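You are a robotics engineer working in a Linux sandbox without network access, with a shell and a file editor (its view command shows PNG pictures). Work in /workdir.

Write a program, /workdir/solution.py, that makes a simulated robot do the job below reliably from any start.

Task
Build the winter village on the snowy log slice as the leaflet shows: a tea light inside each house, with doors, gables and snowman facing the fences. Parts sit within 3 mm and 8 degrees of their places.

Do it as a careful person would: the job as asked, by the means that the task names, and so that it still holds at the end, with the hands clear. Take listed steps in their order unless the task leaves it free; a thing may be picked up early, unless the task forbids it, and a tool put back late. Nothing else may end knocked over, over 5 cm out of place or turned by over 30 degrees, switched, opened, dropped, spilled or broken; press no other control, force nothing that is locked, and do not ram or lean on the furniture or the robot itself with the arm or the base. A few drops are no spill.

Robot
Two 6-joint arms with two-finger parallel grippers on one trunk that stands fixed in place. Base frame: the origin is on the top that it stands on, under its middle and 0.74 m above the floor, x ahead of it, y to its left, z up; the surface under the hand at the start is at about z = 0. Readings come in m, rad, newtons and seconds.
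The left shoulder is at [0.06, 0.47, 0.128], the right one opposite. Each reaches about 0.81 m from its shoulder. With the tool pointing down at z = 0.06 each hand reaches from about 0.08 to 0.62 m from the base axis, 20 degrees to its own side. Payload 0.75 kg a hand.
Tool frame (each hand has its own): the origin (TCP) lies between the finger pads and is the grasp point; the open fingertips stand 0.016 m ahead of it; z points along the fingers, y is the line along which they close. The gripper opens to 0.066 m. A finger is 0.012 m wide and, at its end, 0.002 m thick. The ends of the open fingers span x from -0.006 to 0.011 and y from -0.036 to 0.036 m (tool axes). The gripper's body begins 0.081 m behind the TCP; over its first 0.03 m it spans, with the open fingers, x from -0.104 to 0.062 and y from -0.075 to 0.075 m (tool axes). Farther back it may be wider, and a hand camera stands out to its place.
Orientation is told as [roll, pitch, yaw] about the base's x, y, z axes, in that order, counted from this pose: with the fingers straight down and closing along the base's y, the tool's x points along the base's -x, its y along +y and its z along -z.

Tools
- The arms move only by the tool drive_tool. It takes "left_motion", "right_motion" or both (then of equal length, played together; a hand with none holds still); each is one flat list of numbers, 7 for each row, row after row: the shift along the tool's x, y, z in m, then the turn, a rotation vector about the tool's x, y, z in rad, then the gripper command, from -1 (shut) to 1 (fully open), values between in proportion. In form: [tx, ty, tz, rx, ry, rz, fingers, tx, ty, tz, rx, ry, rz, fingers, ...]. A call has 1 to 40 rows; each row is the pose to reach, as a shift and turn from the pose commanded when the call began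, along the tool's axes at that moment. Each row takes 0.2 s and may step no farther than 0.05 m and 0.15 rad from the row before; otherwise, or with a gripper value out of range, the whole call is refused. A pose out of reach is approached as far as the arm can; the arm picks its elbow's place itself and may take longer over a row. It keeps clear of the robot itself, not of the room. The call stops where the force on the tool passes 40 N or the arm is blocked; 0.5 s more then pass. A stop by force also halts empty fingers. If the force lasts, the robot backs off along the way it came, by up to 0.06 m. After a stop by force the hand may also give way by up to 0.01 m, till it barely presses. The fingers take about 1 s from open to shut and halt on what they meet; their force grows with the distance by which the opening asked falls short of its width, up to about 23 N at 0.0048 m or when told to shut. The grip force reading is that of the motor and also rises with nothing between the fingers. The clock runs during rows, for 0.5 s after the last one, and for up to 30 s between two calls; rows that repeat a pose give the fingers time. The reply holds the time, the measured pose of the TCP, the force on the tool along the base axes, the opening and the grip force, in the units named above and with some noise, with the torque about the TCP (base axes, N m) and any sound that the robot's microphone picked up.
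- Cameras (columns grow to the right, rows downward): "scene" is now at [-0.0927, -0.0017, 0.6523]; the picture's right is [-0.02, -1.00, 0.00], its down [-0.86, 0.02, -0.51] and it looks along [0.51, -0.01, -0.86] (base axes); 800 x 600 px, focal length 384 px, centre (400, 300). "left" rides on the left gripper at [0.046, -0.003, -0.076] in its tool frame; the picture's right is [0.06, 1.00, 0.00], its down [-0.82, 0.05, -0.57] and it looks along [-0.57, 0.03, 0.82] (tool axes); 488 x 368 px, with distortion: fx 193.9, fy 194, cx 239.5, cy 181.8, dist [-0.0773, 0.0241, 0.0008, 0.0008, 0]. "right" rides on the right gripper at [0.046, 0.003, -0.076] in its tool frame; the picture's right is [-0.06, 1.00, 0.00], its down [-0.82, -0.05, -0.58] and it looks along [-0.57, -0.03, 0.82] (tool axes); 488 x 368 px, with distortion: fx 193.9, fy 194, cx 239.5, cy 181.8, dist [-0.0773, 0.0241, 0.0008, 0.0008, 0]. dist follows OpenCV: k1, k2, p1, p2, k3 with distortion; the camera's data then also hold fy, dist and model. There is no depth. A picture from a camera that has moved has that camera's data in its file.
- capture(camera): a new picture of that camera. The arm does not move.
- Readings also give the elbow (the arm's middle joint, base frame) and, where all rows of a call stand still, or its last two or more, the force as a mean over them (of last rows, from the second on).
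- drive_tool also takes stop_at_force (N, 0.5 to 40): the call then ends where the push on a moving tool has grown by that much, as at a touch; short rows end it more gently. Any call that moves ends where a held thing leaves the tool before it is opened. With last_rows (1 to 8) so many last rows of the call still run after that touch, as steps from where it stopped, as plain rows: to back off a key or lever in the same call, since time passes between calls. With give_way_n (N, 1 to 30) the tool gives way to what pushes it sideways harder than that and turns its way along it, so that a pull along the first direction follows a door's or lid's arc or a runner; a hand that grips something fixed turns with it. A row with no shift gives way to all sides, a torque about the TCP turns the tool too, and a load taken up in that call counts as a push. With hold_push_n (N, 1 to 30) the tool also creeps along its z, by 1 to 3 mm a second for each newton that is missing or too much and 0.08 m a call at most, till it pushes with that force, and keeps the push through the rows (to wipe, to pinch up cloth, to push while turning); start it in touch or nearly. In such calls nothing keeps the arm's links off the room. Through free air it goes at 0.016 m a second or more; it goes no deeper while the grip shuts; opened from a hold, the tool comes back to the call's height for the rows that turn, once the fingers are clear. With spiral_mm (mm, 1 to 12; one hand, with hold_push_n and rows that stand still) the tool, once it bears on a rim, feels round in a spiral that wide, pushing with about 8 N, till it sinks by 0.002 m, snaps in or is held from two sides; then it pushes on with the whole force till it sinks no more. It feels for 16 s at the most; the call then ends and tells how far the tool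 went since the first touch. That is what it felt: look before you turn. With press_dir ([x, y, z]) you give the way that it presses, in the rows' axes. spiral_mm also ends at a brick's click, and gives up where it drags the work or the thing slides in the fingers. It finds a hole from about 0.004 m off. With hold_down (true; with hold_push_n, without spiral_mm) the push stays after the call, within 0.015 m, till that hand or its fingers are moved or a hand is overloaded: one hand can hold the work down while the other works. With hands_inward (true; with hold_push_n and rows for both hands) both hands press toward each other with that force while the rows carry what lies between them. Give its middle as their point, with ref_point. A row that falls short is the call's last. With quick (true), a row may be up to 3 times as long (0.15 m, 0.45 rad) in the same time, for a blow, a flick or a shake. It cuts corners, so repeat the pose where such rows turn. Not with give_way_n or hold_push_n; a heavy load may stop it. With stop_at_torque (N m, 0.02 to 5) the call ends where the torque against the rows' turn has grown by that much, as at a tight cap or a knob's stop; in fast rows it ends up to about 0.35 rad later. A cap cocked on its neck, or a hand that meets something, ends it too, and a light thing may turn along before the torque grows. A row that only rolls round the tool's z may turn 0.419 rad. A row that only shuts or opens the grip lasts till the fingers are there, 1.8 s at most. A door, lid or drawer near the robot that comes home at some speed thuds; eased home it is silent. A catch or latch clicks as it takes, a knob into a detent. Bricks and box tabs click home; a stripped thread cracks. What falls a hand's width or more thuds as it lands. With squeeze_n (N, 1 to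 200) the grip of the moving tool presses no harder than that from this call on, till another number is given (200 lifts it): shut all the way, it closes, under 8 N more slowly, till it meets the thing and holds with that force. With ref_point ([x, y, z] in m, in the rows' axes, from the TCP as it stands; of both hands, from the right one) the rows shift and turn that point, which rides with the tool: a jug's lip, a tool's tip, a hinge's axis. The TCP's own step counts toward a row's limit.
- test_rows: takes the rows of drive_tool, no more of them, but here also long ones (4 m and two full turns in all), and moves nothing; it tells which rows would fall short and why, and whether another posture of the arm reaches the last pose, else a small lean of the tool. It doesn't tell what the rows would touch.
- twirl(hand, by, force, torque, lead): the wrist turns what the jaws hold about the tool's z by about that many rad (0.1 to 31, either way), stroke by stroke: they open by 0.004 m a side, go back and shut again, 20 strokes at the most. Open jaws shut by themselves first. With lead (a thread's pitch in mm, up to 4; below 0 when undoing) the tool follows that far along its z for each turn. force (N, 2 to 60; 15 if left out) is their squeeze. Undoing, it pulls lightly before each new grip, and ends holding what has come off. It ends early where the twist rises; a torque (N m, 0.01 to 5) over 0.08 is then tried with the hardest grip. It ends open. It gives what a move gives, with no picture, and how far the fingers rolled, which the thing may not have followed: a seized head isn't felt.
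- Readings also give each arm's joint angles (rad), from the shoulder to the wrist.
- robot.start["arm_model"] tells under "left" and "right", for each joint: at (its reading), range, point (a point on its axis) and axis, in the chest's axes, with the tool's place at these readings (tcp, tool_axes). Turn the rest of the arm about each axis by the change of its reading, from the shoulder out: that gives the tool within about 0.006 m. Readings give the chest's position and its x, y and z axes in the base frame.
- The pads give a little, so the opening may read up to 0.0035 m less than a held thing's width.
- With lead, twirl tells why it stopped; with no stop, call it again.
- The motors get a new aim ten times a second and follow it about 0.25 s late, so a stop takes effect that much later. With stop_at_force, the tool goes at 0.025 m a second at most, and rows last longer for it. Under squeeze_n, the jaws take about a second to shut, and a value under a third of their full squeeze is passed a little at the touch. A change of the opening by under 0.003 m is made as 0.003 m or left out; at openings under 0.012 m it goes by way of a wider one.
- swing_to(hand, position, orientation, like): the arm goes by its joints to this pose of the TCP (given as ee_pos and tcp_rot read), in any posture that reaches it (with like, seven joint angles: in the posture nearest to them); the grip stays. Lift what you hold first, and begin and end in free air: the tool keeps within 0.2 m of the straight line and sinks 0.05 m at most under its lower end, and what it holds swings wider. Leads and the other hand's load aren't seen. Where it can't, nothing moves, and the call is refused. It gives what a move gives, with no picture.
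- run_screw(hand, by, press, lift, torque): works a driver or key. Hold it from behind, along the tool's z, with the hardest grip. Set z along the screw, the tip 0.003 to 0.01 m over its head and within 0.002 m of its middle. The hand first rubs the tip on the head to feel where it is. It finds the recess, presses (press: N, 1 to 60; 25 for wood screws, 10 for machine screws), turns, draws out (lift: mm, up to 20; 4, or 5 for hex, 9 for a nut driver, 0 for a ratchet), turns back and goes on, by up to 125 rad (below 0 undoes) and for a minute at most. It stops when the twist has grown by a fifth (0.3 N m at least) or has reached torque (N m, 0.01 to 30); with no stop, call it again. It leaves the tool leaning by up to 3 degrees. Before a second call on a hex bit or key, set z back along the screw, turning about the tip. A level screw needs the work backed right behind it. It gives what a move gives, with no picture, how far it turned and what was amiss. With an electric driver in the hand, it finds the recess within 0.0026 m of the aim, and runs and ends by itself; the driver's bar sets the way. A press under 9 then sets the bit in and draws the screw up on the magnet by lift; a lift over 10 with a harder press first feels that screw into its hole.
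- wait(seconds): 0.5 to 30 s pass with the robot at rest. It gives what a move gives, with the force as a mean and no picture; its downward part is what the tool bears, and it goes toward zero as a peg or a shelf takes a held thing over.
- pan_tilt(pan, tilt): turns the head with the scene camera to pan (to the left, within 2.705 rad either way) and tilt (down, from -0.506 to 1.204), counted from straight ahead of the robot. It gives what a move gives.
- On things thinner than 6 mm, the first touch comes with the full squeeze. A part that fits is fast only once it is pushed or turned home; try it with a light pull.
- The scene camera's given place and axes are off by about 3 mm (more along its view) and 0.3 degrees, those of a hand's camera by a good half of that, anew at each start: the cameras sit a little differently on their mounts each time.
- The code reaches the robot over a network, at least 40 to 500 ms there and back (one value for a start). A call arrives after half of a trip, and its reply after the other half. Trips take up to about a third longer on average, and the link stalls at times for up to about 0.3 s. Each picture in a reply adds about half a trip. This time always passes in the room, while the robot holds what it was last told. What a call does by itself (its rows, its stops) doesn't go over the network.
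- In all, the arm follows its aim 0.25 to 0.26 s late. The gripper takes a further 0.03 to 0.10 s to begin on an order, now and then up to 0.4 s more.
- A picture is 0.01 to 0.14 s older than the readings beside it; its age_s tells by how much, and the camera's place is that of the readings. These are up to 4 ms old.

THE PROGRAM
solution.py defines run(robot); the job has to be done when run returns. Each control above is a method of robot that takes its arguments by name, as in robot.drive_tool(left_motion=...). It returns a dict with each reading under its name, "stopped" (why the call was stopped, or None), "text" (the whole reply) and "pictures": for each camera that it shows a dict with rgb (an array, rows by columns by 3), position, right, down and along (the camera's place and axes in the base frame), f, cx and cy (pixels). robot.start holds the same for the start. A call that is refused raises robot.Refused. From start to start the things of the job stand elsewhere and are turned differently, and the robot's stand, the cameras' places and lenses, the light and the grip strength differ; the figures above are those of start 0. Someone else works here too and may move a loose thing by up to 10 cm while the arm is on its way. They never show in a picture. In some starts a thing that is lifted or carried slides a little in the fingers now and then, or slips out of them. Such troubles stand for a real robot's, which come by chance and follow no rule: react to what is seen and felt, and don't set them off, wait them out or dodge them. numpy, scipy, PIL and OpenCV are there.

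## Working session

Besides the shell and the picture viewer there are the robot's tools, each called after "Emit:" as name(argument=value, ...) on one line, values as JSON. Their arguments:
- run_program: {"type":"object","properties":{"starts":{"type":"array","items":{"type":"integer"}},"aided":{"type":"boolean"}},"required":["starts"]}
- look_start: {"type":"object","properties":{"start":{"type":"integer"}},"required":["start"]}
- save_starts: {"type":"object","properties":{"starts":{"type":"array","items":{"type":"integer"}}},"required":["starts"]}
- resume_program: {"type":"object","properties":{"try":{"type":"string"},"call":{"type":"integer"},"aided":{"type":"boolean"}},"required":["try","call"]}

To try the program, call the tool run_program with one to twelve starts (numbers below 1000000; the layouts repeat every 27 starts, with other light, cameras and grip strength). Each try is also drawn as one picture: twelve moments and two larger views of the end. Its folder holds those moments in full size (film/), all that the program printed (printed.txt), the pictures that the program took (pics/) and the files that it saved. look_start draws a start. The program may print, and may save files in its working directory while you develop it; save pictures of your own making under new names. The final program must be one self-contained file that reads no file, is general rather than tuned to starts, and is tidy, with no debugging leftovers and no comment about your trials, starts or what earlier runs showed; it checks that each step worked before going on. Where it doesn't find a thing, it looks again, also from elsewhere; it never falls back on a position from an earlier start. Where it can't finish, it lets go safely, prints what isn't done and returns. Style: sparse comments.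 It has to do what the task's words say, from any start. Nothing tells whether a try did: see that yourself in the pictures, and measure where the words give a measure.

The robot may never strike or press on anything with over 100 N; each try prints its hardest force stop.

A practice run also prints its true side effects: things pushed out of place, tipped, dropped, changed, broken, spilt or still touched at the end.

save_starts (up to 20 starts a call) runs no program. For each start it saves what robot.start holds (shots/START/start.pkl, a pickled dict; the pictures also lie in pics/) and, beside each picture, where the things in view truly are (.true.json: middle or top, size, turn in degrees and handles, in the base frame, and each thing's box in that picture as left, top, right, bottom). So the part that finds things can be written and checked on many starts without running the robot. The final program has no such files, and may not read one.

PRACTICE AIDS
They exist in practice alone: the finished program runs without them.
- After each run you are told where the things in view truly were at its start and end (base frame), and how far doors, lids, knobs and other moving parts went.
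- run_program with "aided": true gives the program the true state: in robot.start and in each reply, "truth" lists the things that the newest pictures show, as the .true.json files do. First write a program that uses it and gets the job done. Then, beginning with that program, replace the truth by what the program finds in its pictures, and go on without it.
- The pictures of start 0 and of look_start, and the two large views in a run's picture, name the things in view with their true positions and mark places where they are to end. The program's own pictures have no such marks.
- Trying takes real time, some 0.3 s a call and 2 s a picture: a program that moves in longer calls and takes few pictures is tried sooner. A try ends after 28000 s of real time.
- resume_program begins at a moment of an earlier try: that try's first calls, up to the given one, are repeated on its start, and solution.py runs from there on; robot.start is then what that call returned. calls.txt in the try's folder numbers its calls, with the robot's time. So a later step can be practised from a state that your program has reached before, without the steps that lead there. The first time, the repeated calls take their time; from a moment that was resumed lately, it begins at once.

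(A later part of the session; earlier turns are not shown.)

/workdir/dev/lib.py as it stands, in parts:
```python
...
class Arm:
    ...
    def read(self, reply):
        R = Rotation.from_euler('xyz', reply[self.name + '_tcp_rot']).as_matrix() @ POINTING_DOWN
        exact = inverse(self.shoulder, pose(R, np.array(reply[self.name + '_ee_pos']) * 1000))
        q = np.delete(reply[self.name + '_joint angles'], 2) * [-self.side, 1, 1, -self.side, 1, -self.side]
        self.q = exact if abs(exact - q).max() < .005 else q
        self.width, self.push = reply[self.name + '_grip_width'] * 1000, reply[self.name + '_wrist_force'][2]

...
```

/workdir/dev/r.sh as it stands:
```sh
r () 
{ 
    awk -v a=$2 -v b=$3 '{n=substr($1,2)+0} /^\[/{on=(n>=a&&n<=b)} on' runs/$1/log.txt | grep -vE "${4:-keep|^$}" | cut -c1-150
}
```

Emit:
run_program(starts=[183,184,186,187,188,204,201,197])

```text
start 183: the program ran to its end; ended at 1345 s after 789 calls; force stops 0; side effects: none; picture: runs/030_start183/film.png
truly, at the start (base frame, m): snowy log slice middle [0.33, 0.0, 0.027], turned -90.0 degrees; battery tea light middle [0.221, 0.416, 0.024], turned 87.0 degrees; red cottage middle [0.458, 0.416, 0.031], turned -25.0 degrees; red gabled roof middle [0.464, -0.377, 0.032], turned -174.0 degrees; battery tea light middle [0.137, 0.134, 0.018], turned 101.0 degrees; white chapel middle [0.4, 0.281, 0.035], turned -180.0 degrees; white gabled roof middle [0.394, -0.248, 0.032], turned -164.0 degrees; battery tea light middle [0.13, 0.266, 0.018], turned 142.0 degrees; blue cottage middle [0.371, 0.354, 0.035], turned -124.0 degrees; blue gabled roof middle [0.28, -0.348, 0.032], turned 0.0 degrees; clock tower middle [0.358, 0.218, 0.058], turned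 89.0 degrees; tower spire middle [0.43, -0.185, 0.041], turned -70.0 degrees; green village fir middle [0.32, 0.275, 0.055], turned -90.0 degrees; green village fir middle [0.435, 0.212, 0.055], turned -127.0 degrees; teal village fir middle [0.287, -0.264, 0.043], turned 107.0 degrees; picket fence middle [0.21, -0.255, 0.029], turned -90.0 degrees
truly, at the end (base frame, m): snowy log slice middle [0.33, 0.0, 0.027], turned -90.0 degrees; red cottage middle [0.348, 0.088, 0.059], turned -90.0 degrees; red gabled roof middle [0.348, 0.088, 0.095], turned 90.0 degrees; white chapel middle [0.389, 0.012, 0.059], turned -90.0 degrees; white gabled roof middle [0.389, 0.013, 0.095], turned -90.0 degrees; blue cottage middle [0.347, -0.094, 0.059], turned -90.0 degrees; blue gabled roof middle [0.347, -0.093, 0.095], turned 90.0 degrees; clock tower middle [0.396, -0.042, 0.078], turned 90.0 degrees; tower spire middle [0.397, -0.042, 0.143], turned -90.0 degrees; green village fir middle [0.292, 0.112, 0.075], turned 39.0 degrees; green village fir middle [0.404, 0.068, 0.075], turned -144.0 degrees; teal village fir middle [0.286, -0.108, 0.063], turned -45.0 degrees; picket fence middle [0.256, 0.048, 0.049], turned -90.0 degrees; picket fence middle [0.256, -0.048, 0.049], turned -90.0 degrees; little snowman middle [0.308, 0.022, 0.06], turned -89.0 degrees; model street lantern middle [0.312, -0.03, 0.069], turned -92.0 degrees
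[790] clutter 255
END calls 790 wall 1860 in calls 1726

start 184: the program ran to its end; ended at 992 s after 633 calls; force stops 0; side effects: none; picture: runs/030_start184/film.png
truly, at the start (base frame, m): snowy log slice middle [0.33, 0.0, 0.027], turned -90.0 degrees; battery tea light middle [0.2, 0.377, 0.03], turned 120.0 degrees; red cottage middle [0.479, 0.372, 0.035], turned -107.0 degrees; battery tea light middle [0.176, 0.258, 0.03], turned 28.0 degrees; white chapel middle [0.42, 0.272, 0.035], turned -170.0 degrees; white gabled roof middle [0.388, -0.264, 0.032], turned 27.0 degrees; battery tea light middle [0.144, 0.199, 0.024], turned 106.0 degrees; blue cottage middle [0.336, 0.365, 0.035], turned -3.0 degrees; blue gabled roof middle [0.289, -0.369, 0.032], turned 63.0 degrees; clock tower middle [0.425, 0.195, 0.058], turned -90.0 degrees; tower spire middle [0.43, -0.185, 0.041], turned -70.0 degrees; green village fir middle [0.276, 0.395, 0.055], turned 103.0 degrees; green village fir middle [0.31, 0.205, 0.055], turned -90.0 degrees; teal village fir middle [0.283, -0.291, 0.043], turned 42.0 degrees; picket fence middle [0.21, -0.255, 0.029], turned -90.0 degrees; picket fence middle [0.21, -0.345, 0.029], turned -90.0 degrees
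truly, at the end (base frame, m): snowy log slice middle [0.33, 0.0, 0.027], turned -90.0 degrees; red cottage middle [0.348, 0.089, 0.059], turned -90.0 degrees; red gabled roof middle [0.348, 0.089, 0.095], turned -90.0 degrees; white chapel middle [0.388, 0.013, 0.059], turned -90.0 degrees; white gabled roof middle [0.388, 0.013, 0.095], turned 90.0 degrees; blue cottage middle [0.347, -0.093, 0.059], turned -90.0 degrees; blue gabled roof middle [0.347, -0.093, 0.095], turned 90.0 degrees; clock tower middle [0.396, -0.042, 0.078], turned -90.0 degrees; tower spire middle [0.396, -0.042, 0.143], turned -1.0 degrees; green village fir middle [0.292, 0.112, 0.075], turned -140.0 degrees; green village fir middle [0.404, 0.068, 0.075], turned -109.0 degrees; teal village fir middle [0.286, -0.108, 0.063], turned 67.0 degrees; picket fence middle [0.256, -0.047, 0.049], turned -90.0 degrees; picket fence middle [0.256, 0.049, 0.049], turned -90.0 degrees; little snowman middle [0.308, 0.023, 0.06], turned -89.0 degrees; model street lantern middle [0.313, -0.03, 0.069], turned 39.0 degrees
[634] clutter 254
END calls 634 wall 1533 in calls 1415

start 186: the program ran to its end; ended at 1384 s after 708 calls; force stops 0; side effects: none; picture: runs/030_start186/film.png
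truly, at the start (base frame, m): snowy log slice middle [0.33, 0.0, 0.027], turned -90.0 degrees; battery tea light middle [0.216, 0.397, 0.03], turned 19.0 degrees; red cottage middle [0.386, 0.367, 0.035], turned 5.0 degrees; red gabled roof middle [0.449, -0.417, 0.026], turned -93.0 degrees; battery tea light middle [0.242, 0.191, 0.03], turned 92.0 degrees; white chapel middle [0.433, 0.253, 0.035], turned 74.0 degrees; white gabled roof middle [0.367, -0.275, 0.032], turned 20.0 degrees; battery tea light middle [0.144, 0.14, 0.024], turned 82.0 degrees; blue cottage middle [0.295, 0.417, 0.031], turned 39.0 degrees; blue gabled roof middle [0.32, -0.355, 0.032], turned -10.0 degrees; clock tower middle [0.372, 0.199, 0.058], turned -60.0 degrees; tower spire middle [0.277, -0.196, 0.041], turned -117.0 degrees; green village fir middle [0.453, 0.338, 0.055], turned 1.0 degrees; green village fir middle [0.31, 0.205, 0.055], turned -90.0 degrees; teal village fir middle [0.285, -0.26, 0.043], turned -54.0 degrees; picket fence middle [0.21, -0.255, 0.029], turned -90.0 degrees
truly, at the end (base frame, m): snowy log slice middle [0.33, 0.0, 0.027], turned -90.0 degrees; red cottage middle [0.349, 0.088, 0.059], turned -90.0 degrees; red gabled roof middle [0.349, 0.088, 0.095], turned 90.0 degrees; white chapel middle [0.389, 0.012, 0.059], turned -90.0 degrees; white gabled roof middle [0.389, 0.013, 0.095], turned 91.0 degrees; blue cottage middle [0.346, -0.094, 0.059], turned -90.0 degrees; blue gabled roof middle [0.345, -0.095, 0.095], turned 90.0 degrees; clock tower middle [0.396, -0.042, 0.078], turned 180.0 degrees; tower spire middle [0.396, -0.042, 0.143], turned -1.0 degrees; green village fir middle [0.405, 0.068, 0.075], turned -26.0 degrees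; green village fir middle [0.292, 0.112, 0.075], turned -108.0 degrees; teal village fir middle [0.286, -0.108, 0.063], turned 160.0 degrees; picket fence middle [0.256, 0.049, 0.049], turned -90.0 degrees; picket fence middle [0.256, -0.047, 0.049], turned -90.0 degrees; little snowman middle [0.308, 0.023, 0.06], turned -90.0 degrees; model street lantern middle [0.312, -0.03, 0.069], turned -107.0 degrees
[709] clutter 279
END calls 709 wall 1856 in calls 1738

start 187: the program ran to its end; ended at 1458 s after 818 calls; force stops 0; side effects: none; picture: runs/030_start187/film.png
truly, at the start (base frame, m): snowy log slice middle [0.33, 0.0, 0.027], turned -90.0 degrees; battery tea light middle [0.135, 0.331, 0.018], turned -6.0 degrees; red cottage middle [0.473, 0.396, 0.031], turned 70.0 degrees; red gabled roof middle [0.432, -0.349, 0.032], turned 167.0 degrees; battery tea light middle [0.195, 0.264, 0.03], turned 99.0 degrees; white chapel middle [0.453, 0.266, 0.035], turned 117.0 degrees; white gabled roof middle [0.42, -0.265, 0.032], turned -100.0 degrees; battery tea light middle [0.169, 0.191, 0.03], turned 24.0 degrees; blue cottage middle [0.288, 0.387, 0.035], turned 35.0 degrees; blue gabled roof middle [0.32, -0.355, 0.032], turned -10.0 degrees; clock tower middle [0.363, 0.192, 0.058], turned 123.0 degrees; tower spire middle [0.369, -0.184, 0.041], turned -7.0 degrees; green village fir middle [0.32, 0.275, 0.055], turned -90.0 degrees; green village fir middle [0.31, 0.205, 0.055], turned -90.0 degrees; teal village fir middle [0.28, -0.251, 0.043], turned 90.0 degrees; picket fence middle [0.21, -0.255, 0.029], turned -90.0 degrees
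truly, at the end (base frame, m): snowy log slice middle [0.33, 0.0, 0.027], turned -90.0 degrees; red cottage middle [0.349, 0.089, 0.059], turned -90.0 degrees; red gabled roof middle [0.348, 0.089, 0.095], turned 90.0 degrees; white chapel middle [0.389, 0.013, 0.059], turned -90.0 degrees; white gabled roof middle [0.389, 0.013, 0.095], turned -90.0 degrees; blue cottage middle [0.346, -0.093, 0.059], turned -90.0 degrees; blue gabled roof middle [0.347, -0.093, 0.095], turned 90.0 degrees; clock tower middle [0.396, -0.042, 0.078], turned 0.0 degrees; tower spire middle [0.397, -0.042, 0.143], turned -91.0 degrees; green village fir middle [0.292, 0.112, 0.075], turned -121.0 degrees; green village fir middle [0.404, 0.068, 0.075], turned 112.0 degrees; teal village fir middle [0.286, -0.108, 0.063], turned 101.0 degrees; picket fence middle [0.256, -0.047, 0.049], turned -90.0 degrees; picket fence middle [0.256, 0.049, 0.049], turned -90.0 degrees; little snowman middle [0.307, 0.022, 0.06], turned -89.0 degrees; model street lantern middle [0.312, -0.03, 0.069], turned 38.0 degrees
[819] clutter 378
END calls 819 wall 1874 in calls 1730

start 188: the program ran to its end; ended at 1162 s after 739 calls; force stops 0; side effects: none; picture: runs/030_start188/film.png
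truly, at the start (base frame, m): snowy log slice middle [0.329, -0.009, 0.027], turned -90.0 degrees; battery tea light middle [0.224, 0.407, 0.024], turned -5.0 degrees; red cottage middle [0.4, 0.294, 0.035], turned 85.0 degrees; red gabled roof middle [0.459, -0.382, 0.032], turned 20.0 degrees; battery tea light middle [0.243, 0.285, 0.03], turned 88.0 degrees; white chapel middle [0.495, 0.262, 0.031], turned -10.0 degrees; white gabled roof middle [0.415, -0.262, 0.032], turned -149.0 degrees; battery tea light middle [0.145, 0.196, 0.024], turned 29.0 degrees; blue cottage middle [0.319, 0.346, 0.035], turned -82.0 degrees; blue gabled roof middle [0.284, -0.386, 0.032], turned 114.0 degrees; clock tower middle [0.424, 0.186, 0.058], turned -90.0 degrees; tower spire middle [0.429, -0.194, 0.041], turned -70.0 degrees; green village fir middle [0.319, 0.266, 0.055], turned -90.0 degrees; green village fir middle [0.335, 0.185, 0.055], turned -120.0 degrees; teal village fir middle [0.489, -0.275, 0.031], turned -125.0 degrees; picket fence middle [0.209, -0.264, 0.029], turned -90.0 degrees
truly, at the end (base frame, m): snowy log slice middle [0.329, -0.009, 0.027], turned -90.0 degrees; red cottage middle [0.347, 0.079, 0.059], turned -90.0 degrees; red gabled roof middle [0.347, 0.08, 0.095], turned -90.0 degrees; white chapel middle [0.387, 0.003, 0.059], turned -89.0 degrees; white gabled roof middle [0.387, 0.003, 0.095], turned -89.0 degrees; blue cottage middle [0.345, -0.103, 0.059], turned -90.0 degrees; blue gabled roof middle [0.345, -0.103, 0.095], turned -90.0 degrees; clock tower middle [0.395, -0.051, 0.078], turned -179.0 degrees; tower spire middle [0.395, -0.051, 0.143], turned 1.0 degrees; green village fir middle [0.403, 0.059, 0.075],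 turned 96.0 degrees; green village fir middle [0.291, 0.103, 0.075], turned 21.0 degrees; teal village fir middle [0.285, -0.117, 0.063], turned 62.0 degrees; picket fence middle [0.255, -0.057, 0.049], turned -90.0 degrees; picket fence middle [0.255, 0.039, 0.049], turned -89.0 degrees; little snowman middle [0.306, 0.013, 0.06], turned -89.0 degrees; model street lantern middle [0.311, -0.039, 0.069], turned -107.0 degrees
[740] clutter 380
END calls 740 wall 1552 in calls 1434

start 204: the program ran to its end; ended at 991 s after 641 calls; force stops 0; side effects: none; picture: runs/030_start204/film.png
truly, at the start (base frame, m): snowy log slice middle [0.33, 0.0, 0.027], turned -90.0 degrees; battery tea light middle [0.127, 0.336, 0.018], turned -6.0 degrees; red cottage middle [0.382, 0.353, 0.035], turned 13.0 degrees; red gabled roof middle [0.471, -0.418, 0.026], turned 98.0 degrees; battery tea light middle [0.145, 0.073, 0.024], turned -71.0 degrees; white chapel middle [0.467, 0.286, 0.035], turned -148.0 degrees; white gabled roof middle [0.402, -0.275, 0.032], turned 102.0 degrees; battery tea light middle [0.144, 0.243, 0.024], turned -59.0 degrees; blue cottage middle [0.294, 0.345, 0.035], turned -95.0 degrees; blue gabled roof middle [0.279, -0.359, 0.032], turned 7.0 degrees; clock tower middle [0.363, 0.19, 0.058], turned 22.0 degrees; tower spire middle [0.278, -0.19, 0.041], turned -162.0 degrees; green village fir middle [0.375, 0.286, 0.055], turned -9.0 degrees; green village fir middle [0.31, 0.205, 0.055], turned -90.0 degrees; teal village fir middle [0.367, -0.384, 0.043], turned -30.0 degrees; picket fence middle [0.21, -0.255, 0.029], turned -90.0 degrees
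truly, at the end (base frame, m): snowy log slice middle [0.33, 0.0, 0.027], turned -90.0 degrees; red cottage middle [0.348, 0.088, 0.059], turned -90.0 degrees; red gabled roof middle [0.348, 0.088, 0.095], turned -90.0 degrees; white chapel middle [0.388, 0.012, 0.059], turned -89.0 degrees; white gabled roof middle [0.388, 0.011, 0.095], turned 91.0 degrees; blue cottage middle [0.346, -0.095, 0.059], turned -90.0 degrees; blue gabled roof middle [0.347, -0.095, 0.095], turned 90.0 degrees; clock tower middle [0.396, -0.043, 0.078], turned -90.0 degrees; tower spire middle [0.395, -0.043, 0.143], turned -91.0 degrees; green village fir middle [0.404, 0.068, 0.075], turned -24.0 degrees; green village fir middle [0.292, 0.112, 0.075], turned -113.0 degrees; teal village fir middle [0.286, -0.108, 0.063], turned 26.0 degrees; picket fence middle [0.256, -0.049, 0.049], turned -90.0 degrees; picket fence middle [0.256, 0.048, 0.049], turned -90.0 degrees; little snowman middle [0.307, 0.022, 0.06], turned -90.0 degrees; model street lantern middle [0.312, -0.03, 0.069], turned -57.0 degrees
[642] clutter 270
END calls 642 wall 1505 in calls 1401

start 201: the program ran to its end; ended at 913 s after 578 calls; force stops 0; side effects: none; picture: runs/030_start201/film.png
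truly, at the start (base frame, m): snowy log slice middle [0.33, 0.0, 0.027], turned -90.0 degrees; battery tea light middle [0.118, 0.299, 0.018], turned 61.0 degrees; red cottage middle [0.477, 0.408, 0.03], turned 166.0 degrees; red gabled roof middle [0.42, -0.355, 0.032], turned -85.0 degrees; battery tea light middle [0.144, 0.024, 0.024], turned -97.0 degrees; white chapel middle [0.403, 0.277, 0.035], turned 74.0 degrees; white gabled roof middle [0.45, -0.285, 0.032], turned -3.0 degrees; battery tea light middle [0.144, -0.074, 0.024], turned -135.0 degrees; blue cottage middle [0.356, 0.351, 0.035], turned 167.0 degrees; blue gabled roof middle [0.313, -0.385, 0.032], turned -137.0 degrees; clock tower middle [0.425, 0.195, 0.058], turned -90.0 degrees; tower spire middle [0.4, -0.188, 0.041], turned -24.0 degrees; green village fir middle [0.287, 0.277, 0.055], turned 55.0 degrees; green village fir middle [0.31, 0.205, 0.055], turned -90.0 degrees; teal village fir middle [0.37, -0.263, 0.043], turned -44.0 degrees; picket fence middle [0.21, -0.255, 0.029], turned -90.0 degrees
truly, at the end (base frame, m): snowy log slice middle [0.33, 0.0, 0.027], turned -90.0 degrees; red cottage middle [0.348, 0.089, 0.059], turned -90.0 degrees; red gabled roof middle [0.348, 0.089, 0.095], turned -90.0 degrees; white chapel middle [0.388, 0.013, 0.059], turned -90.0 degrees; white gabled roof middle [0.388, 0.013, 0.095], turned 90.0 degrees; blue cottage middle [0.347, -0.093, 0.059], turned -90.0 degrees; blue gabled roof middle [0.347, -0.094, 0.095], turned -89.0 degrees; clock tower middle [0.396, -0.042, 0.078], turned -89.0 degrees; tower spire middle [0.396, -0.042, 0.143], turned -89.0 degrees; green village fir middle [0.292, 0.112, 0.075], turned 36.0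 degrees; green village fir middle [0.404, 0.068, 0.075], turned 106.0 degrees; teal village fir middle [0.286, -0.108, 0.063], turned -169.0 degrees; picket fence middle [0.256, 0.049, 0.049], turned -89.0 degrees; picket fence middle [0.256, -0.047, 0.049], turned -90.0 degrees; little snowman middle [0.307, 0.023, 0.06], turned -90.0 degrees; model street lantern middle [0.312, -0.029, 0.069], turned -95.0 degrees
[579] clutter 292
END calls 579 wall 1363 in calls 1236

start 197: the program ran to its end; ended at 1000 s after 622 calls; force stops 0; side effects: none; picture: runs/030_start197/film.png
truly, at the start (base frame, m): snowy log slice middle [0.33, 0.0, 0.027], turned -90.0 degrees; battery tea light middle [0.188, 0.391, 0.03], turned 42.0 degrees; red cottage middle [0.495, 0.351, 0.032], turned 148.0 degrees; red gabled roof middle [0.464, -0.367, 0.032], turned 42.0 degrees; battery tea light middle [0.178, 0.279, 0.03], turned 169.0 degrees; white chapel middle [0.502, 0.25, 0.03], turned -169.0 degrees; white gabled roof middle [0.479, -0.264, 0.032], turned -144.0 degrees; battery tea light middle [0.264, 0.433, 0.017], turned 179.0 degrees; blue cottage middle [0.353, 0.357, 0.035], turned 77.0 degrees; blue gabled roof middle [0.274, -0.366, 0.032], turned 133.0 degrees; clock tower middle [0.425, 0.195, 0.058], turned -90.0 degrees; tower spire middle [0.397, -0.201, 0.041], turned -14.0 degrees; green village fir middle [0.289, 0.282, 0.055], turned -104.0 degrees; green village fir middle [0.36, 0.203, 0.055], turned 98.0 degrees; teal village fir middle [0.32, -0.27, 0.043], turned -90.0 degrees; picket fence middle [0.21, -0.255, 0.029], turned -90.0 degrees
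truly, at the end (base frame, m): snowy log slice middle [0.329, -0.002, 0.027], turned -90.0 degrees; red cottage middle [0.348, 0.087, 0.059], turned -90.0 degrees; red gabled roof middle [0.348, 0.087, 0.095], turned -90.0 degrees; white chapel middle [0.388, 0.01, 0.059], turned -90.0 degrees; white gabled roof middle [0.388, 0.01, 0.095], turned -90.0 degrees; blue cottage middle [0.345, -0.095, 0.059], turned -90.0 degrees; blue gabled roof middle [0.345, -0.095, 0.095], turned -90.0 degrees; clock tower middle [0.395, -0.044, 0.078], turned -90.0 degrees; tower spire middle [0.395, -0.043, 0.143], turned 89.0 degrees; green village fir middle [0.292, 0.111, 0.075], turned -133.0 degrees; green village fir middle [0.404, 0.066, 0.075], turned 89.0 degrees; teal village fir middle [0.284, -0.109, 0.063], turned 132.0 degrees; picket fence middle [0.255, -0.048, 0.049], turned -90.0 degrees; picket fence middle [0.256, 0.047, 0.049], turned -90.0 degrees; little snowman middle [0.306, 0.021, 0.06], turned -90.0 degrees; model street lantern middle [0.311, -0.031, 0.069], turned -54.0 degrees
[623] clutter 217
END calls 623 wall 1462 in calls 1346
```

```bash
cd /workdir; grep -B1 "Setback\|Error\|Not done" runs/030*/log.txt | cut -c1-200; for d in runs/030*; do echo $d $(grep -c PECK $d/log.txt) $(grep -c SLID $d/log.txt); done; grep "village" runs/030_start197/log.txt | cut -c1-110 | awk 'NR%3==0' | head -40
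```

```text
runs/030_start183/log.txt-[217] PLAN 2 tea light 22.55 False left 34.80 48.80 <118.0 141.6 54.1 yaw -83.8 tilt 1.3> <120.0 138.2 29.4 yaw -85.0 tilt 1.6>
runs/030_start183/log.txt:Setback: stopped in row 9 (left hand): the held thing left the tool; the commanded pose is now the measured one
--
runs/030_start186/log.txt-[147] look white house [12.9 -41.0 -0.1 -0.0 0.0 3.0] 0.00 0.17 223.95
runs/030_start186/log.txt:Setback: the white house is no longer where it was
--
runs/030_start186/log.txt-[300] SEATED red roof [-0.4 3.2 6.2 9.0 -1.6 -0.5] 0.65 [0.7 0.3 0.4 0.6 0.0 -2.0] 0.30
runs/030_start186/log.txt:Setback: the red roof does not sit in its place
--
runs/030_start187/log.txt-[254] PLAN 6 red roof 3.39 True right 51.40 65.40 <435.1 -349.6 64.2 yaw 166.7 tilt 29.9> <347.5 85.1 102.7 yaw 90.5 tilt 32.2>
runs/030_start187/log.txt:Setback: stopped in row 4 (right hand): the held thing left the tool; the commanded pose is now the measured one
runs/030_start187/log.txt-[255] 
runs/030_start187/log.txt:Setback: the red roof has slipped out
--
runs/030_start187/log.txt-[349] PLAN 7 white roof 3.29 True right 51.40 65.40 <421.2 -265.2 64.2 yaw 79.6 tilt 14.3> <388.5 12.7 101.6 yaw 89.7 tilt 12.7>
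runs/030_start187/log.txt:Setback: stopped in row 5 (right hand): the held thing left the tool; the commanded pose is now the measured one
--
runs/030_start187/log.txt-[689] PLAN 16 fence 2.23 True right 56.40 66.00 <210.6 -345.6 68.0 yaw -0.4 tilt 8.2> <257.2 47.4 64.7 yaw 0.2 tilt 7.7>
runs/030_start187/log.txt:Setback: stopped in row 10 (right hand): the held thing left the tool; the commanded pose is now the measured one
--
runs/030_start188/log.txt-[318] PLAN 9 tower 2.54 True left 26.20 40.20 <423.7 197.1 108.9 yaw -89.8 tilt 30.7> <396.4 -41.8 109.3 yaw -90.8 tilt 29.1>
runs/030_start188/log.txt:Setback: stopped in row 5 (left hand): the held thing left the tool; the commanded pose is now the measured one
--
runs/030_start188/log.txt-[389] PLAN 9 tower 4.84 True left 26.20 40.20 <75.1 165.6 44.8 yaw 180.0 tilt 37.6> <396.6 -37.0 105.8 yaw -90.0 tilt 51.4>
runs/030_start188/log.txt:Setback: stopped in row 19 (left hand): the held thing left the tool; the commanded pose is now the measured one
runs/030_start183 20 0
runs/030_start184 19 0
runs/030_start186 20 1
runs/030_start187 20 3
runs/030_start188 19 2
runs/030_start197 18 0
runs/030_start201 19 0
runs/030_start204 21 1
[49] village [327.5 0.1 42.5 0.1 0.1 0.0] 0.87
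[64] village [327.5 0.2 42.3 -0.0 -0.0 -0.0] 0.90
[83] village [327.8 0.2 42.3 0.1 0.2 0.1] 0.85
[124] village [327.8 0.9 42.4 -0.1 0.1 0.1] 0.85
[148] village [326.8 -1.4 42.3 0.0 -0.0 -0.4] 0.83
[168] village [326.8 -1.3 42.1 -0.1 -0.1 -0.4] 0.72
[195] village [326.3 -1.3 42.4 0.2 0.2 -0.8] 0.76
[223] village [326.6 -0.3 42.2 -0.0 0.1 -0.4] 0.85
[248] village [326.6 -1.3 42.8 0.0 0.0 -0.2] 0.72
[261] village [326.2 -0.6 42.5 -0.1 -0.1 -0.6] 0.85
[281] village [326.5 -1.2 42.6 -0.1 0.1 -0.5] 0.76
[299] village [326.6 -1.6 43.1 0.2 0.1 -0.4] 0.75
[322] village [327.2 -2.0 41.9 0.6 0.1 -1.4] 0.56
[341] village [327.7 -2.0 42.0 0.4 0.3 -1.5] 0.57
[362] village [326.8 -1.6 42.3 -0.1 0.2 -0.7] 0.62
[379] village [327.2 -0.2 42.5 0.3 -0.0 -0.8] 0.61
[403] village [326.5 -1.6 42.5 -0.2 -0.0 -0.7] 0.58
[420] village [326.4 -1.5 42.5 0.1 -0.2 -0.6] 0.59
[447] village [327.3 -0.9 43.8 -0.1 0.1 -0.8] 0.62
[465] village [326.8 -0.9 44.3 -0.2 -0.3 -0.4] 0.64
[513] village [326.6 -0.7 42.8 -0.3 -0.0 -0.4] 0.67
[530] village [327.0 -1.0 43.0 -0.1 0.0 -0.2] 0.66
[556] village [327.5 -0.7 42.8 0.2 -0.3 -0.4] 0.61
[574] village [326.1 -0.5 43.2 -0.2 0.2 -0.4] 0.58
[589] find village 0.55 <327.0 -2.2 42.0 yaw -0.6 tilt 0.0>
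```

```bash
cd /workdir && source dev/r.sh; r 030_start197 118 160 "keep|^$"
```

```text
[118] grip tea light [-1.5 1.3 -2.7 -0.0 -0.2 0.1] 33.80 35
[120] hold tea light [0.2 0.2 0.0 0.3 -1.0 -0.2] 0.58 [0.2 0.2 0.3 0.2 -1.9 -0.1] 0.57 new
[120] PLAN 2 tea light 1.88 True right 34.80 48.80 <122.8 143.4 51.2 yaw 74.5 tilt 14.6> <345.9 -94.0 59.2 yaw -0.1 tilt 13.8>
[122] hold tea light [0.2 0.3 -0.0 0.0 -0.5 -0.0] 0.58 [0.1 0.3 0.8 -0.0 -1.2 -0.0] 0.60 new
[122] village [327.7 0.7 42.7 -0.0 0.2 0.1] 0.88
[123] settle [-0.4 0.9 -0.3 -0.1 0.1 0.4] [0.0 0.0 0.0 3.5 0.0 0.0] [2.7 18.6 2.2 -0.9 -1.1 0.0]
[124] hold tea light [0.2 0.3 0.1 0.1 -1.0 -0.1] 0.57 [0.6 0.3 -0.2 -0.1 -2.8 0.2] 0.58 same
[124] village [327.8 0.9 42.4 -0.1 0.1 0.1] 0.85
[124] settle [-0.1 1.8 -0.3 0.5 0.2 0.3] [0.0 0.0 0.0 4.3 -7.1 0.0] [2.7 18.6 2.2 -0.9 -1.1 0.0]
[125] settle [-0.5 0.2 0.0 0.0 0.4 0.3] [0.0 0.0 0.0 3.0 0.0 0.0] [1.6 18.2 0.1 5.6 -2.8 -3.2]
[126] lower 2 3.34 2.61 1.80 False [345.7 -93.4]
[127] lower 1 6.18 5.03 4.40 False [346.4 -93.8]
[128] lower 1 9.03 5.02 8.30 True [346.7 -93.2]
[130] hold tea light [0.4 0.3 -0.0 0.2 -1.9 -0.1] 0.55 [1.2 0.3 -1.2 0.1 -2.8 -0.4] 0.57 same
[130] village [327.8 0.8 42.7 -0.1 0.1 -0.0] 0.78
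[130] PECK tea light 0 [345.6 -93.2] 4 [1.2 -0.0 -1.2 0.0 -1.1 -0.2]
[134] village [326.7 -0.7 42.7 0.1 0.1 -0.3] 0.91
[134] SEATED tea light [1.1 0.1 -1.9 0.4 -1.4 0.2] 0.77 [-0.1 0.1 -0.1 0.0 -0.0 0.3] 0.74
[134] orient red house -0.10 <488.2 351.5 10.2 yaw -120.4 tilt 17.4> 0
[137] look red house [-1.0 -1.0 -0.7 0.1 -0.1 -0.0] 0.70 0.70 245.97
[137] orient red house -1340.57 <487.3 350.5 9.4 yaw -120.4 tilt 17.4> 1
[137] PLAN 3 red house 3.24 True left 66.00 62.00 <499.1 347.8 52.4 yaw -120.4 tilt 17.4> <350.2 87.1 81.2 yaw -0.3 tilt 0.1>
[139] look red house [0.6 0.8 0.7 -0.4 0.3 0.1] 0.72 0.72 239.20
[140] settle [-1.1 2.0 -0.1 0.3 0.1 0.2] [0.0 0.0 0.0 7.6 7.1 0.0] [3.3 17.4 9.6 -0.6 -4.8 0.9]
[141] settle [-0.4 -0.1 0.6 -0.1 -0.2 0.3] [0.0 0.0 0.0 0.0 0.0 0.0] [1.4 17.2 5.7 3.5 5.5 0.6]
[142] look red house [0.2 -0.2 0.3 0.2 -0.2 0.0] 0.74 0.74 314.79
[143] settle [-0.6 0.1 -0.7 -0.3 -0.1 0.1] [0.0 0.0 0.0 0.0 0.0 0.0] [3.2 -21.3 7.3 0.4 -5.7 1.8]
[144] grip red house [-0.3 0.7 1.3 0.0 -0.3 0.1] 47.30 48
[146] hold red house [-0.3 -0.2 0.0 -0.0 0.1 0.1] 0.71 [-0.3 -0.2 -0.0 -0.0 0.1 0.1] 0.71 new
[146] PLAN 3 red house 1.57 True left 48.30 62.30 <504.5 344.8 78.6 yaw -120.5 tilt 17.5> <349.6 87.3 82.5 yaw -0.2 tilt 0.3>
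[148] hold red house [-0.1 0.0 -0.4 0.2 -0.3 -0.0] 0.70 [-0.1 0.0 -0.4 0.2 -0.3 -0.0] 0.70 same
[148] village [326.8 -1.4 42.3 0.0 -0.0 -0.4] 0.83
[149] settle [1.0 -1.5 2.1 -0.9 0.0 -0.3] [0.0 -4.7 0.0 0.0 -6.0 5.1] [4.0 16.9 5.4 -5.6 -7.4 6.0]
[150] settle [1.3 -1.0 2.6 -0.8 0.0 0.0] [0.0 -5.6 0.0 0.0 -4.7 0.0] [2.6 -21.2 3.2 -1.8 -5.9 3.3]
[151] settle [0.8 -0.4 1.1 -0.5 0.2 0.1] [0.0 -3.7 0.0 0.0 0.0 0.0] [2.2 -20.6 3.4 -1.7 -6.2 1.9]
[152] settle [0.9 -0.1 -2.5 0.1 0.1 -0.0] [0.0 5.2 0.0 0.0 -4.1 0.0] [2.9 21.2 2.2 -2.5 -2.9 3.5]
[153] settle [1.4 -0.6 0.7 -0.2 -0.1 0.1] [1.6 0.0 0.0 0.0 -4.8 0.0] [2.7 18.8 0.6 -3.3 -6.0 2.0]
[154] hold red house [-0.2 -0.1 -0.1 -0.2 -0.2 0.0] 0.68 [-0.2 -0.1 -0.1 -0.2 -0.2 -0.0] 0.69 same
[154] village [326.4 -1.2 42.4 -0.1 -0.0 -0.3] 0.57
[154] settle [1.3 -0.9 -0.3 -0.9 -0.5 0.2] [0.0 0.0 0.0 0.0 -6.5 0.0] [2.7 18.8 0.6 -3.3 -6.0 2.0]
[155] settle [0.8 -0.1 -0.1 -0.7 -0.5 0.2] [0.0 0.0 0.0 2.6 0.0 -4.3] [1.7 17.2 1.6 -1.1 -6.6 0.9]
[156] settle [-1.1 -0.8 -0.0 -0.8 -0.0 -0.2] [0.0 0.0 0.0 -5.7 0.0 5.3] [1.4 18.1 -0.8 0.4 0.2 -0.2]
[157] settle [0.6 0.3 -0.0 -0.6 -0.4 0.2] [0.0 0.0 0.0 2.7 0.0 -4.1] [1.5 17.6 1.3 -1.5 -2.4 0.7]
[158] settle [0.7 0.5 -0.0 -0.5 -0.5 -0.0] [0.0 0.0 0.0 3.6 0.0 0.0] [1.3 18.5 -0.2 5.4 -0.4 -3.4]
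[159] settle [0.2 0.1 -0.0 -0.5 -0.5 -0.1] [0.0 0.0 0.0 0.0 0.0 0.0] [-0.0 18.6 -0.3 5.1 -0.3 -3.2]
[160] lower 2 3.47 1.67 2.00 False [347.7 87.3]
```

View /workdir/runs/030_start188/film.png

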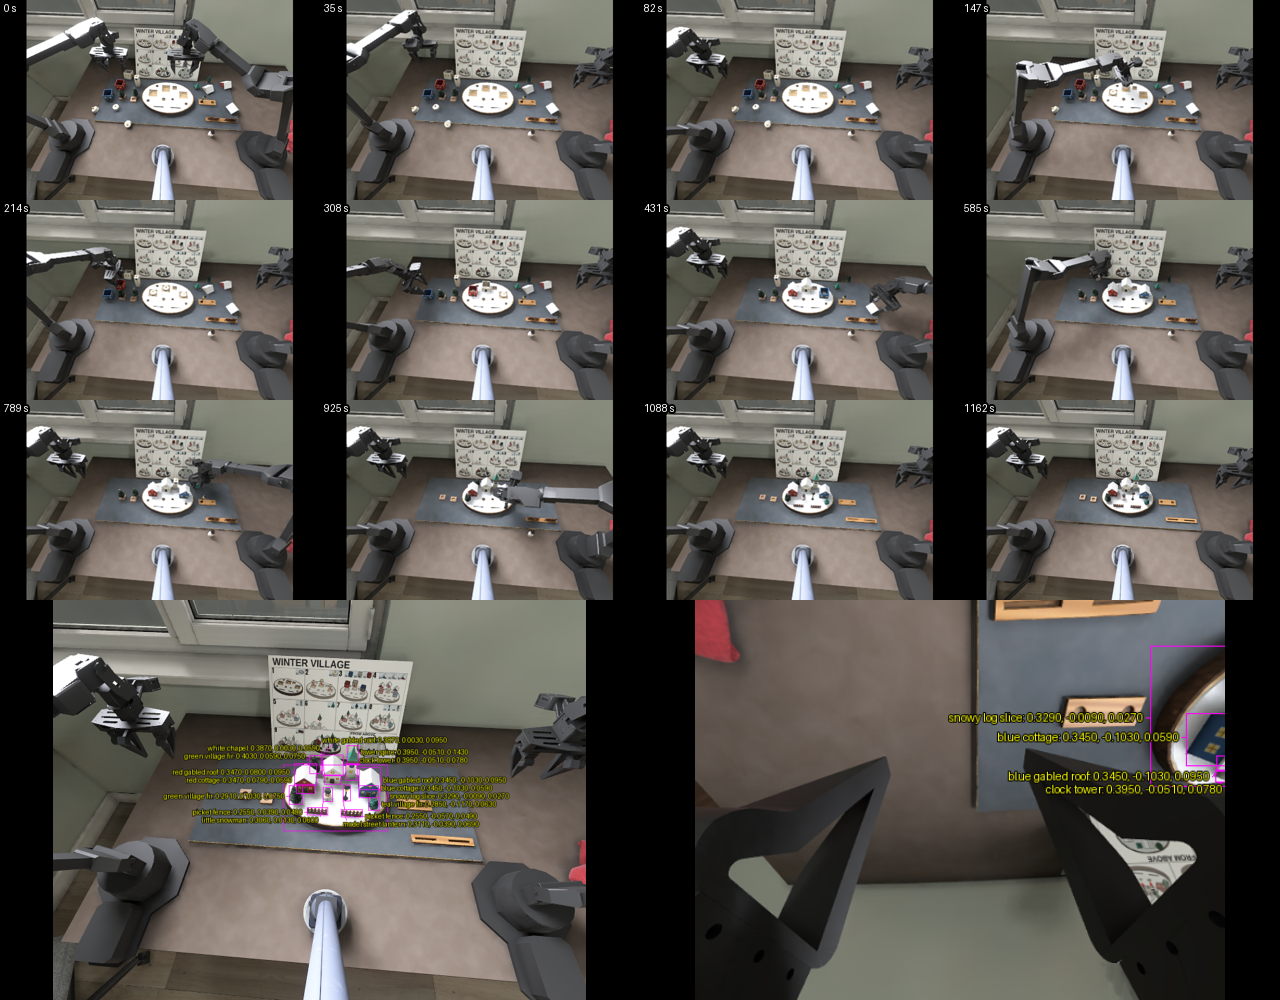

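```bash
cd /workdir && cat dev/rec.py | head -70; sed -n 124,137p runs/030_start197/calls.txt | cut -c1-250
```

```text
import sys as _sys, pickle as _pickle, time as _time, traceback as _tb, shutil as _sh
_LOG=[]
def _draw(v,bodies,others=(),c=None,r=None,n=240,gain=1.25,dots=True):
    """zoomed overlay about body 0"""
    m,T=bodies[0];P=apply(inv(v.T),point(T,m.centre)[None] if c is None else np.array([c],float))[0]
    uv=v.pixels(P);r=(r or m.radius*1.15)*v.f/max(P[2],20);k=n/2/r
    s=-1 if v.f<300 else 1
    A=np.array([[s*k,0,n/2-s*k*uv[0]],[0,s*k,n/2-s*k*uv[1]]])
    im=np.clip(cv2.warpAffine(v.rgb*(.6+.4*v.free[...,None]),A,(n,n),flags=cv2.INTER_CUBIC)*gain,0,255).astype(np.uint8)
    if dots:
        C=Contour(v,list(bodies),list(others),2)
        if len(C.P):
            w=C.errors(np.eye(4),.8)[3]
            for u,a in zip(C.uv@A[:,:2].T+A[:,2],w): cv2.circle(im,tuple((u*8).astype(int)),7,(0,255,0) if a>.5 else (255,0,255),-1,cv2.LINE_AA,3)
    return im
def note(*a):
    a=list(a)
    for i,x in enumerate(a):
        if isinstance(x,View):
            import os;os.makedirs('ov',exist_ok=True);im=_draw(x,a[i+1],a[i+2],n=260,r=a[i+1][0][0].radius*1.35);cv2.putText(im,f'{len(_LOG)} {a[0]}',(3,14),0,.5,(255,255,0),1)
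            cv2.imwrite(f'ov/{len(_LOG):04d}_{a[0]}.jpg',im[...,::-1]);a=a[:i];break
    def f(x):
        if isinstance(x,np.ndarray) and x.shape==(4,4): return f"<{x[0,3]:.1f} {x[1,3]:.1f} {x[2,3]:.1f} yaw {yaw_of(x)/DEG:.1f} tilt {tilt_of(x)/DEG:.1f}>"
        if isinstance(x,np.ndarray): return '['+' '.join(f'{v:.1f}' for v in x.ravel())+']'
        return f'{x:.2f}' if isinstance(x,(float,np.floating)) else x
    print(f'[{len(_LOG)}]',*map(f,a))
class _Rec:
    def __init__(s,r):
        s._r=r;s.Refused=r.Refused;s.start=r.start;s.f=open('rec.pkl','wb');s.put('start',{},r.start,0)
    def put(s,n,k,r,dt):
        _pickle.dump((n,k,r,dt),s.f);s.f.flush();_LOG.append(dt)
    def __getattr__(s,n):
        def call(**k):
            t=_time.time()
            try: r=getattr(s._r,n)(**k)
            except s._r.Refused as e: s.put(n,k,str(e),0);raise
            s.put(n,k,r,_time.time()-t);return r
        return call
_main=globals().get('run');_LIMIT=4800
def _watch(t0):
    import os,faulthandler
    n,cpu=-1,0
    while True:
        __import__('threading').Event().wait(5)
        if len(_LOG)!=n: n,cpu=len(_LOG),_time.process_time()
        if _time.process_time()-cpu>240 or _time.time()-t0>_LIMIT:
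            print('Error WATCHDOG');faulthandler.dump_traceback(_sys.stdout);os._exit(1)
def run(robot):
    out=_sys.stdout;_sys.stdout=open('log.txt','w',buffering=1);np.set_printoptions(precision=2,suppress=True,linewidth=200);t=_time.time()
    import threading;threading.Thread(target=_watch,args=(t,),daemon=True).start()
    try: _sh.copy('/workdir/solution.py','prog.py')
    except Exception: pass
    try: _main(_Rec(robot))
    except Exception: _tb.print_exc(file=_sys.stdout)
    print('END calls',len(_LOG),'wall',round(_time.time()-t),'in calls',round(sum(_LOG)));_sys.stdout=out
    print(''.join(open('log.txt').readlines()[-2:]))
124 250.5 s drive_tool
125 251.8 s drive_tool
126 252.8 s drive_tool
127 253.9 s drive_tool
128 254.7 s drive_tool
129 254.9 s capture
130 260.7 s drive_tool
131 262.6 s drive_tool
132 264.0 s drive_tool
133 264.1 s capture
134 268.2 s drive_tool
135 272.9 s drive_tool
136 273.1 s capture
137 277.1 s drive_tool
```

```bash
cd /workdir && cat > /tmp/q.py <<'E'
import pickle,sys,numpy as np
f=open(f'/workdir/runs/{sys.argv[1]}/rec.pkl','rb');i=0
while i<=int(sys.argv[3]):
    n,k,r,dt=pickle.load(f)
    if i>=int(sys.argv[2]) and n=='drive_tool':
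        h='left' if 'left_motion' in k else 'right'
        print(i,h,len(k[h+'_motion'])//7,np.round(np.array(r[h+'_ee_pos'])*1000,1),r[h+'_wrist_force'],r[h+'_grip_width'],r[h+'_grip_force'],round((k[h+'_motion'][-1]+1)*33,1))
    i+=1
E
python /tmp/q.py 030_start197 120 135
```

```text
120 right 13 [343.6 -98.1  86.3] [2.1, 4.2, -1.2] 0.0338 9.5 0.0
122 right 5 [344.9 -98.2  67.8] [1.1, 0.6, 1.1] 0.0338 9.6 0.0
124 right 1 [345.3 -96.9  67.3] [0.4, -0.3, 0.6] 0.0338 9.8 0.0
125 right 3 [344.3 -97.6  60.9] [-0.8, -0.8, 1.8] 0.0338 9.6 0.0
126 right 2 [345.1 -97.9  58.5] [-1.6, -2.0, 4.4] 0.0338 10.0 0.0
127 right 2 [345.4 -97.4  58.5] [-2.2, -3.6, 8.3] 0.0338 9.9 0.0
128 right 1 [345.5 -97.4  58.5] [-0.2, 2.6, 4.8] 0.0338 10.0 0.0
130 right 1 [345.6 -97.5  57.3] [1.8, 2.3, 3.5] 0.0443 0.0 48.8
131 right 6 [344.4 -98.8  70.2] [-1.0, -0.7, -2.2] 0.0488 0.1 48.8
132 right 4 [343.9 -98.7  98.5] [-0.3, -0.7, -1.6] 0.0488 0.0 48.8
134 right 15 [ 298.6 -427.8  217.6] [3.1, 0.2, 1.3] 0.0488 0.1 48.8
135 left 20 [517.5 427.2  87.7] [-0.5, 0.8, 1.0] 0.049 0.0 49.0
```

```bash
cd /workdir && cat > /tmp/q2.py <<'E'
import pickle,sys,glob,numpy as np,re
rows=[]
for d in sorted(glob.glob('/workdir/runs/0[23][890]_*')):
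    if d.split('/')[-1][:3] not in('028','029','030'): continue
    try: f=open(d+'/rec.pkl','rb')
    except Exception: continue
    R=[]
    while True:
        try: n,k,r,dt=pickle.load(f)
        except EOFError: break
        if isinstance(r,dict): r.pop('pictures',None)
        R.append((n,k,r))
    for m in re.finditer(r'\[(\d+)\] PECK (.*?) \d',open(d+'/log.txt').read()):
        i=int(m[1]);n,k,r=R[i]
        if n!='drive_tool': continue
        h='left' if 'left_motion' in k else 'right'
        if k[h+'_motion'][-1]<-.99: continue
        a,b=R[i-3][2],R[i-2][2]
        rows.append((d[-12:],i,m[2],a[h+'_wrist_force'][2],b[h+'_wrist_force'][2],r[h+'_wrist_force'][2],(r[h+'_ee_pos'][2]-b[h+'_ee_pos'][2])*1000,np.hypot(*(np.array(r[h+'_ee_pos'])-b[h+'_ee_pos'])[:2])*1000,(k[h+'_motion'][-1]+1)*33-r[h+'_grip_width']*1000))
A=np.array([r[3:] for r in rows]);print(len(A));np.set_printoptions(precision=2,suppress=True)
for p in (5,25,50,75,90,97,100): print(p,np.percentile(A*[1,1,1,-1,1,1],p,axis=0))
for r in sorted(rows,key=lambda r:r[6])[:15]: print(r[:3],np.array(r[3:]))
E
python /tmp/q2.py
```

```text
433
5 [ 2.8  -1.5  -1.4  -0.34  0.   -0.2 ]
25 [ 3.8  0.  -0.7 -0.1  0.1 -0.1]
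50 [ 4.9   1.5  -0.2   0.    0.36  0.  ]
75 [6.   3.2  0.4  0.1  0.64 0.1 ]
90 [7.2  4.6  0.9  0.78 0.99 0.2 ]
97 [8.9  5.7  1.7  1.6  1.24 0.3 ]
100 [12.1  8.6 13.9  3.6  2.   4.5]
('029_start178', 620, 'fence') [ 3.7   0.6  -0.3  -3.6   1.26  0.  ]
('030_start187', 122, 'tea light') [ 5.6  5.4  2.3 -3.2  2.   0.2]
('028_start169', 231, 'red roof') [ 3.5   2.    0.9  -2.8   0.92 -0.1 ]
('029_start178', 381, 'tower') [ 1.5   4.9   0.9  -2.7   0.32 -0.  ]
('029_start180', 612, 'fence') [ 3.8   5.6   1.2  -2.5   1.94  0.  ]
('030_start197', 556, 'fence') [ 5.1  -1.5   0.5  -2.3   0.95 -0.1 ]
('028_start168', 301, 'blue roof') [ 6.2   3.1  -0.6  -2.2   1.14 -0.1 ]
('030_start186', 216, 'white house') [ 4.4   4.1   0.2  -2.    1.08 -0.1 ]
('030_start204', 420, 'green fir') [ 5.8   3.3  -0.1  -1.9   1.08  0.  ]
('028_start168', 89, 'tea light') [ 2.5   4.8   4.7  -1.8   1.44 -0.  ]
('029_start182', 337, 'spire') [ 7.4  2.4  1.  -1.7  0.   0. ]
('029_start173', 311, 'tower') [ 5.1  0.2  0.3 -1.7  0.2 -0. ]
('028_start166', 347, 'spire') [ 4.    1.2   2.   -1.6   0.76 -0.1 ]
('030_start201', 486, 'snowman') [ 7.2   0.7   0.3  -1.6   0.81 -0.1 ]
('028_start163', 357, 'spire') [ 5.   -0.1   1.2  -1.6   1.17  0.1 ]
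```

```bash
cd /workdir && sed -i 's/^for r in sorted.*/for r in sorted(rows,key=lambda r:-r[5])[:10]: print(r[:3],np.array(r[3:]))/' /tmp/q2.py && python /tmp/q2.py | tail -10
```

```text
('029_start174', 716, 'fence') [ 8.2  8.6 13.9  0.4  0.5  0.6]
('029_start180', 484, 'green fir') [3.9 2.1 5.  0.9 1.4 0.1]
('028_start168', 89, 'tea light') [ 2.5   4.8   4.7  -1.8   1.44 -0.  ]
('030_start197', 130, 'tea light') [ 8.3   4.8   3.5  -1.2   0.14  4.5 ]
('028_start163', 475, 'lamp') [ 3.3   1.4   2.5   0.3   0.41 -0.  ]
('028_start171', 175, 'tea light') [7.5  1.7  2.3  0.4  0.72 0.7 ]
('030_start187', 122, 'tea light') [ 5.6  5.4  2.3 -3.2  2.   0.2]
('030_start183', 438, 'white roof') [ 3.6 -0.4  2.1  0.   1.  -0.1]
('028_start166', 347, 'spire') [ 4.    1.2   2.   -1.6   0.76 -0.1 ]
('028_start172', 563, 'fence') [ 5.8  -0.2   2.   -0.1   0.45  0.  ]
```

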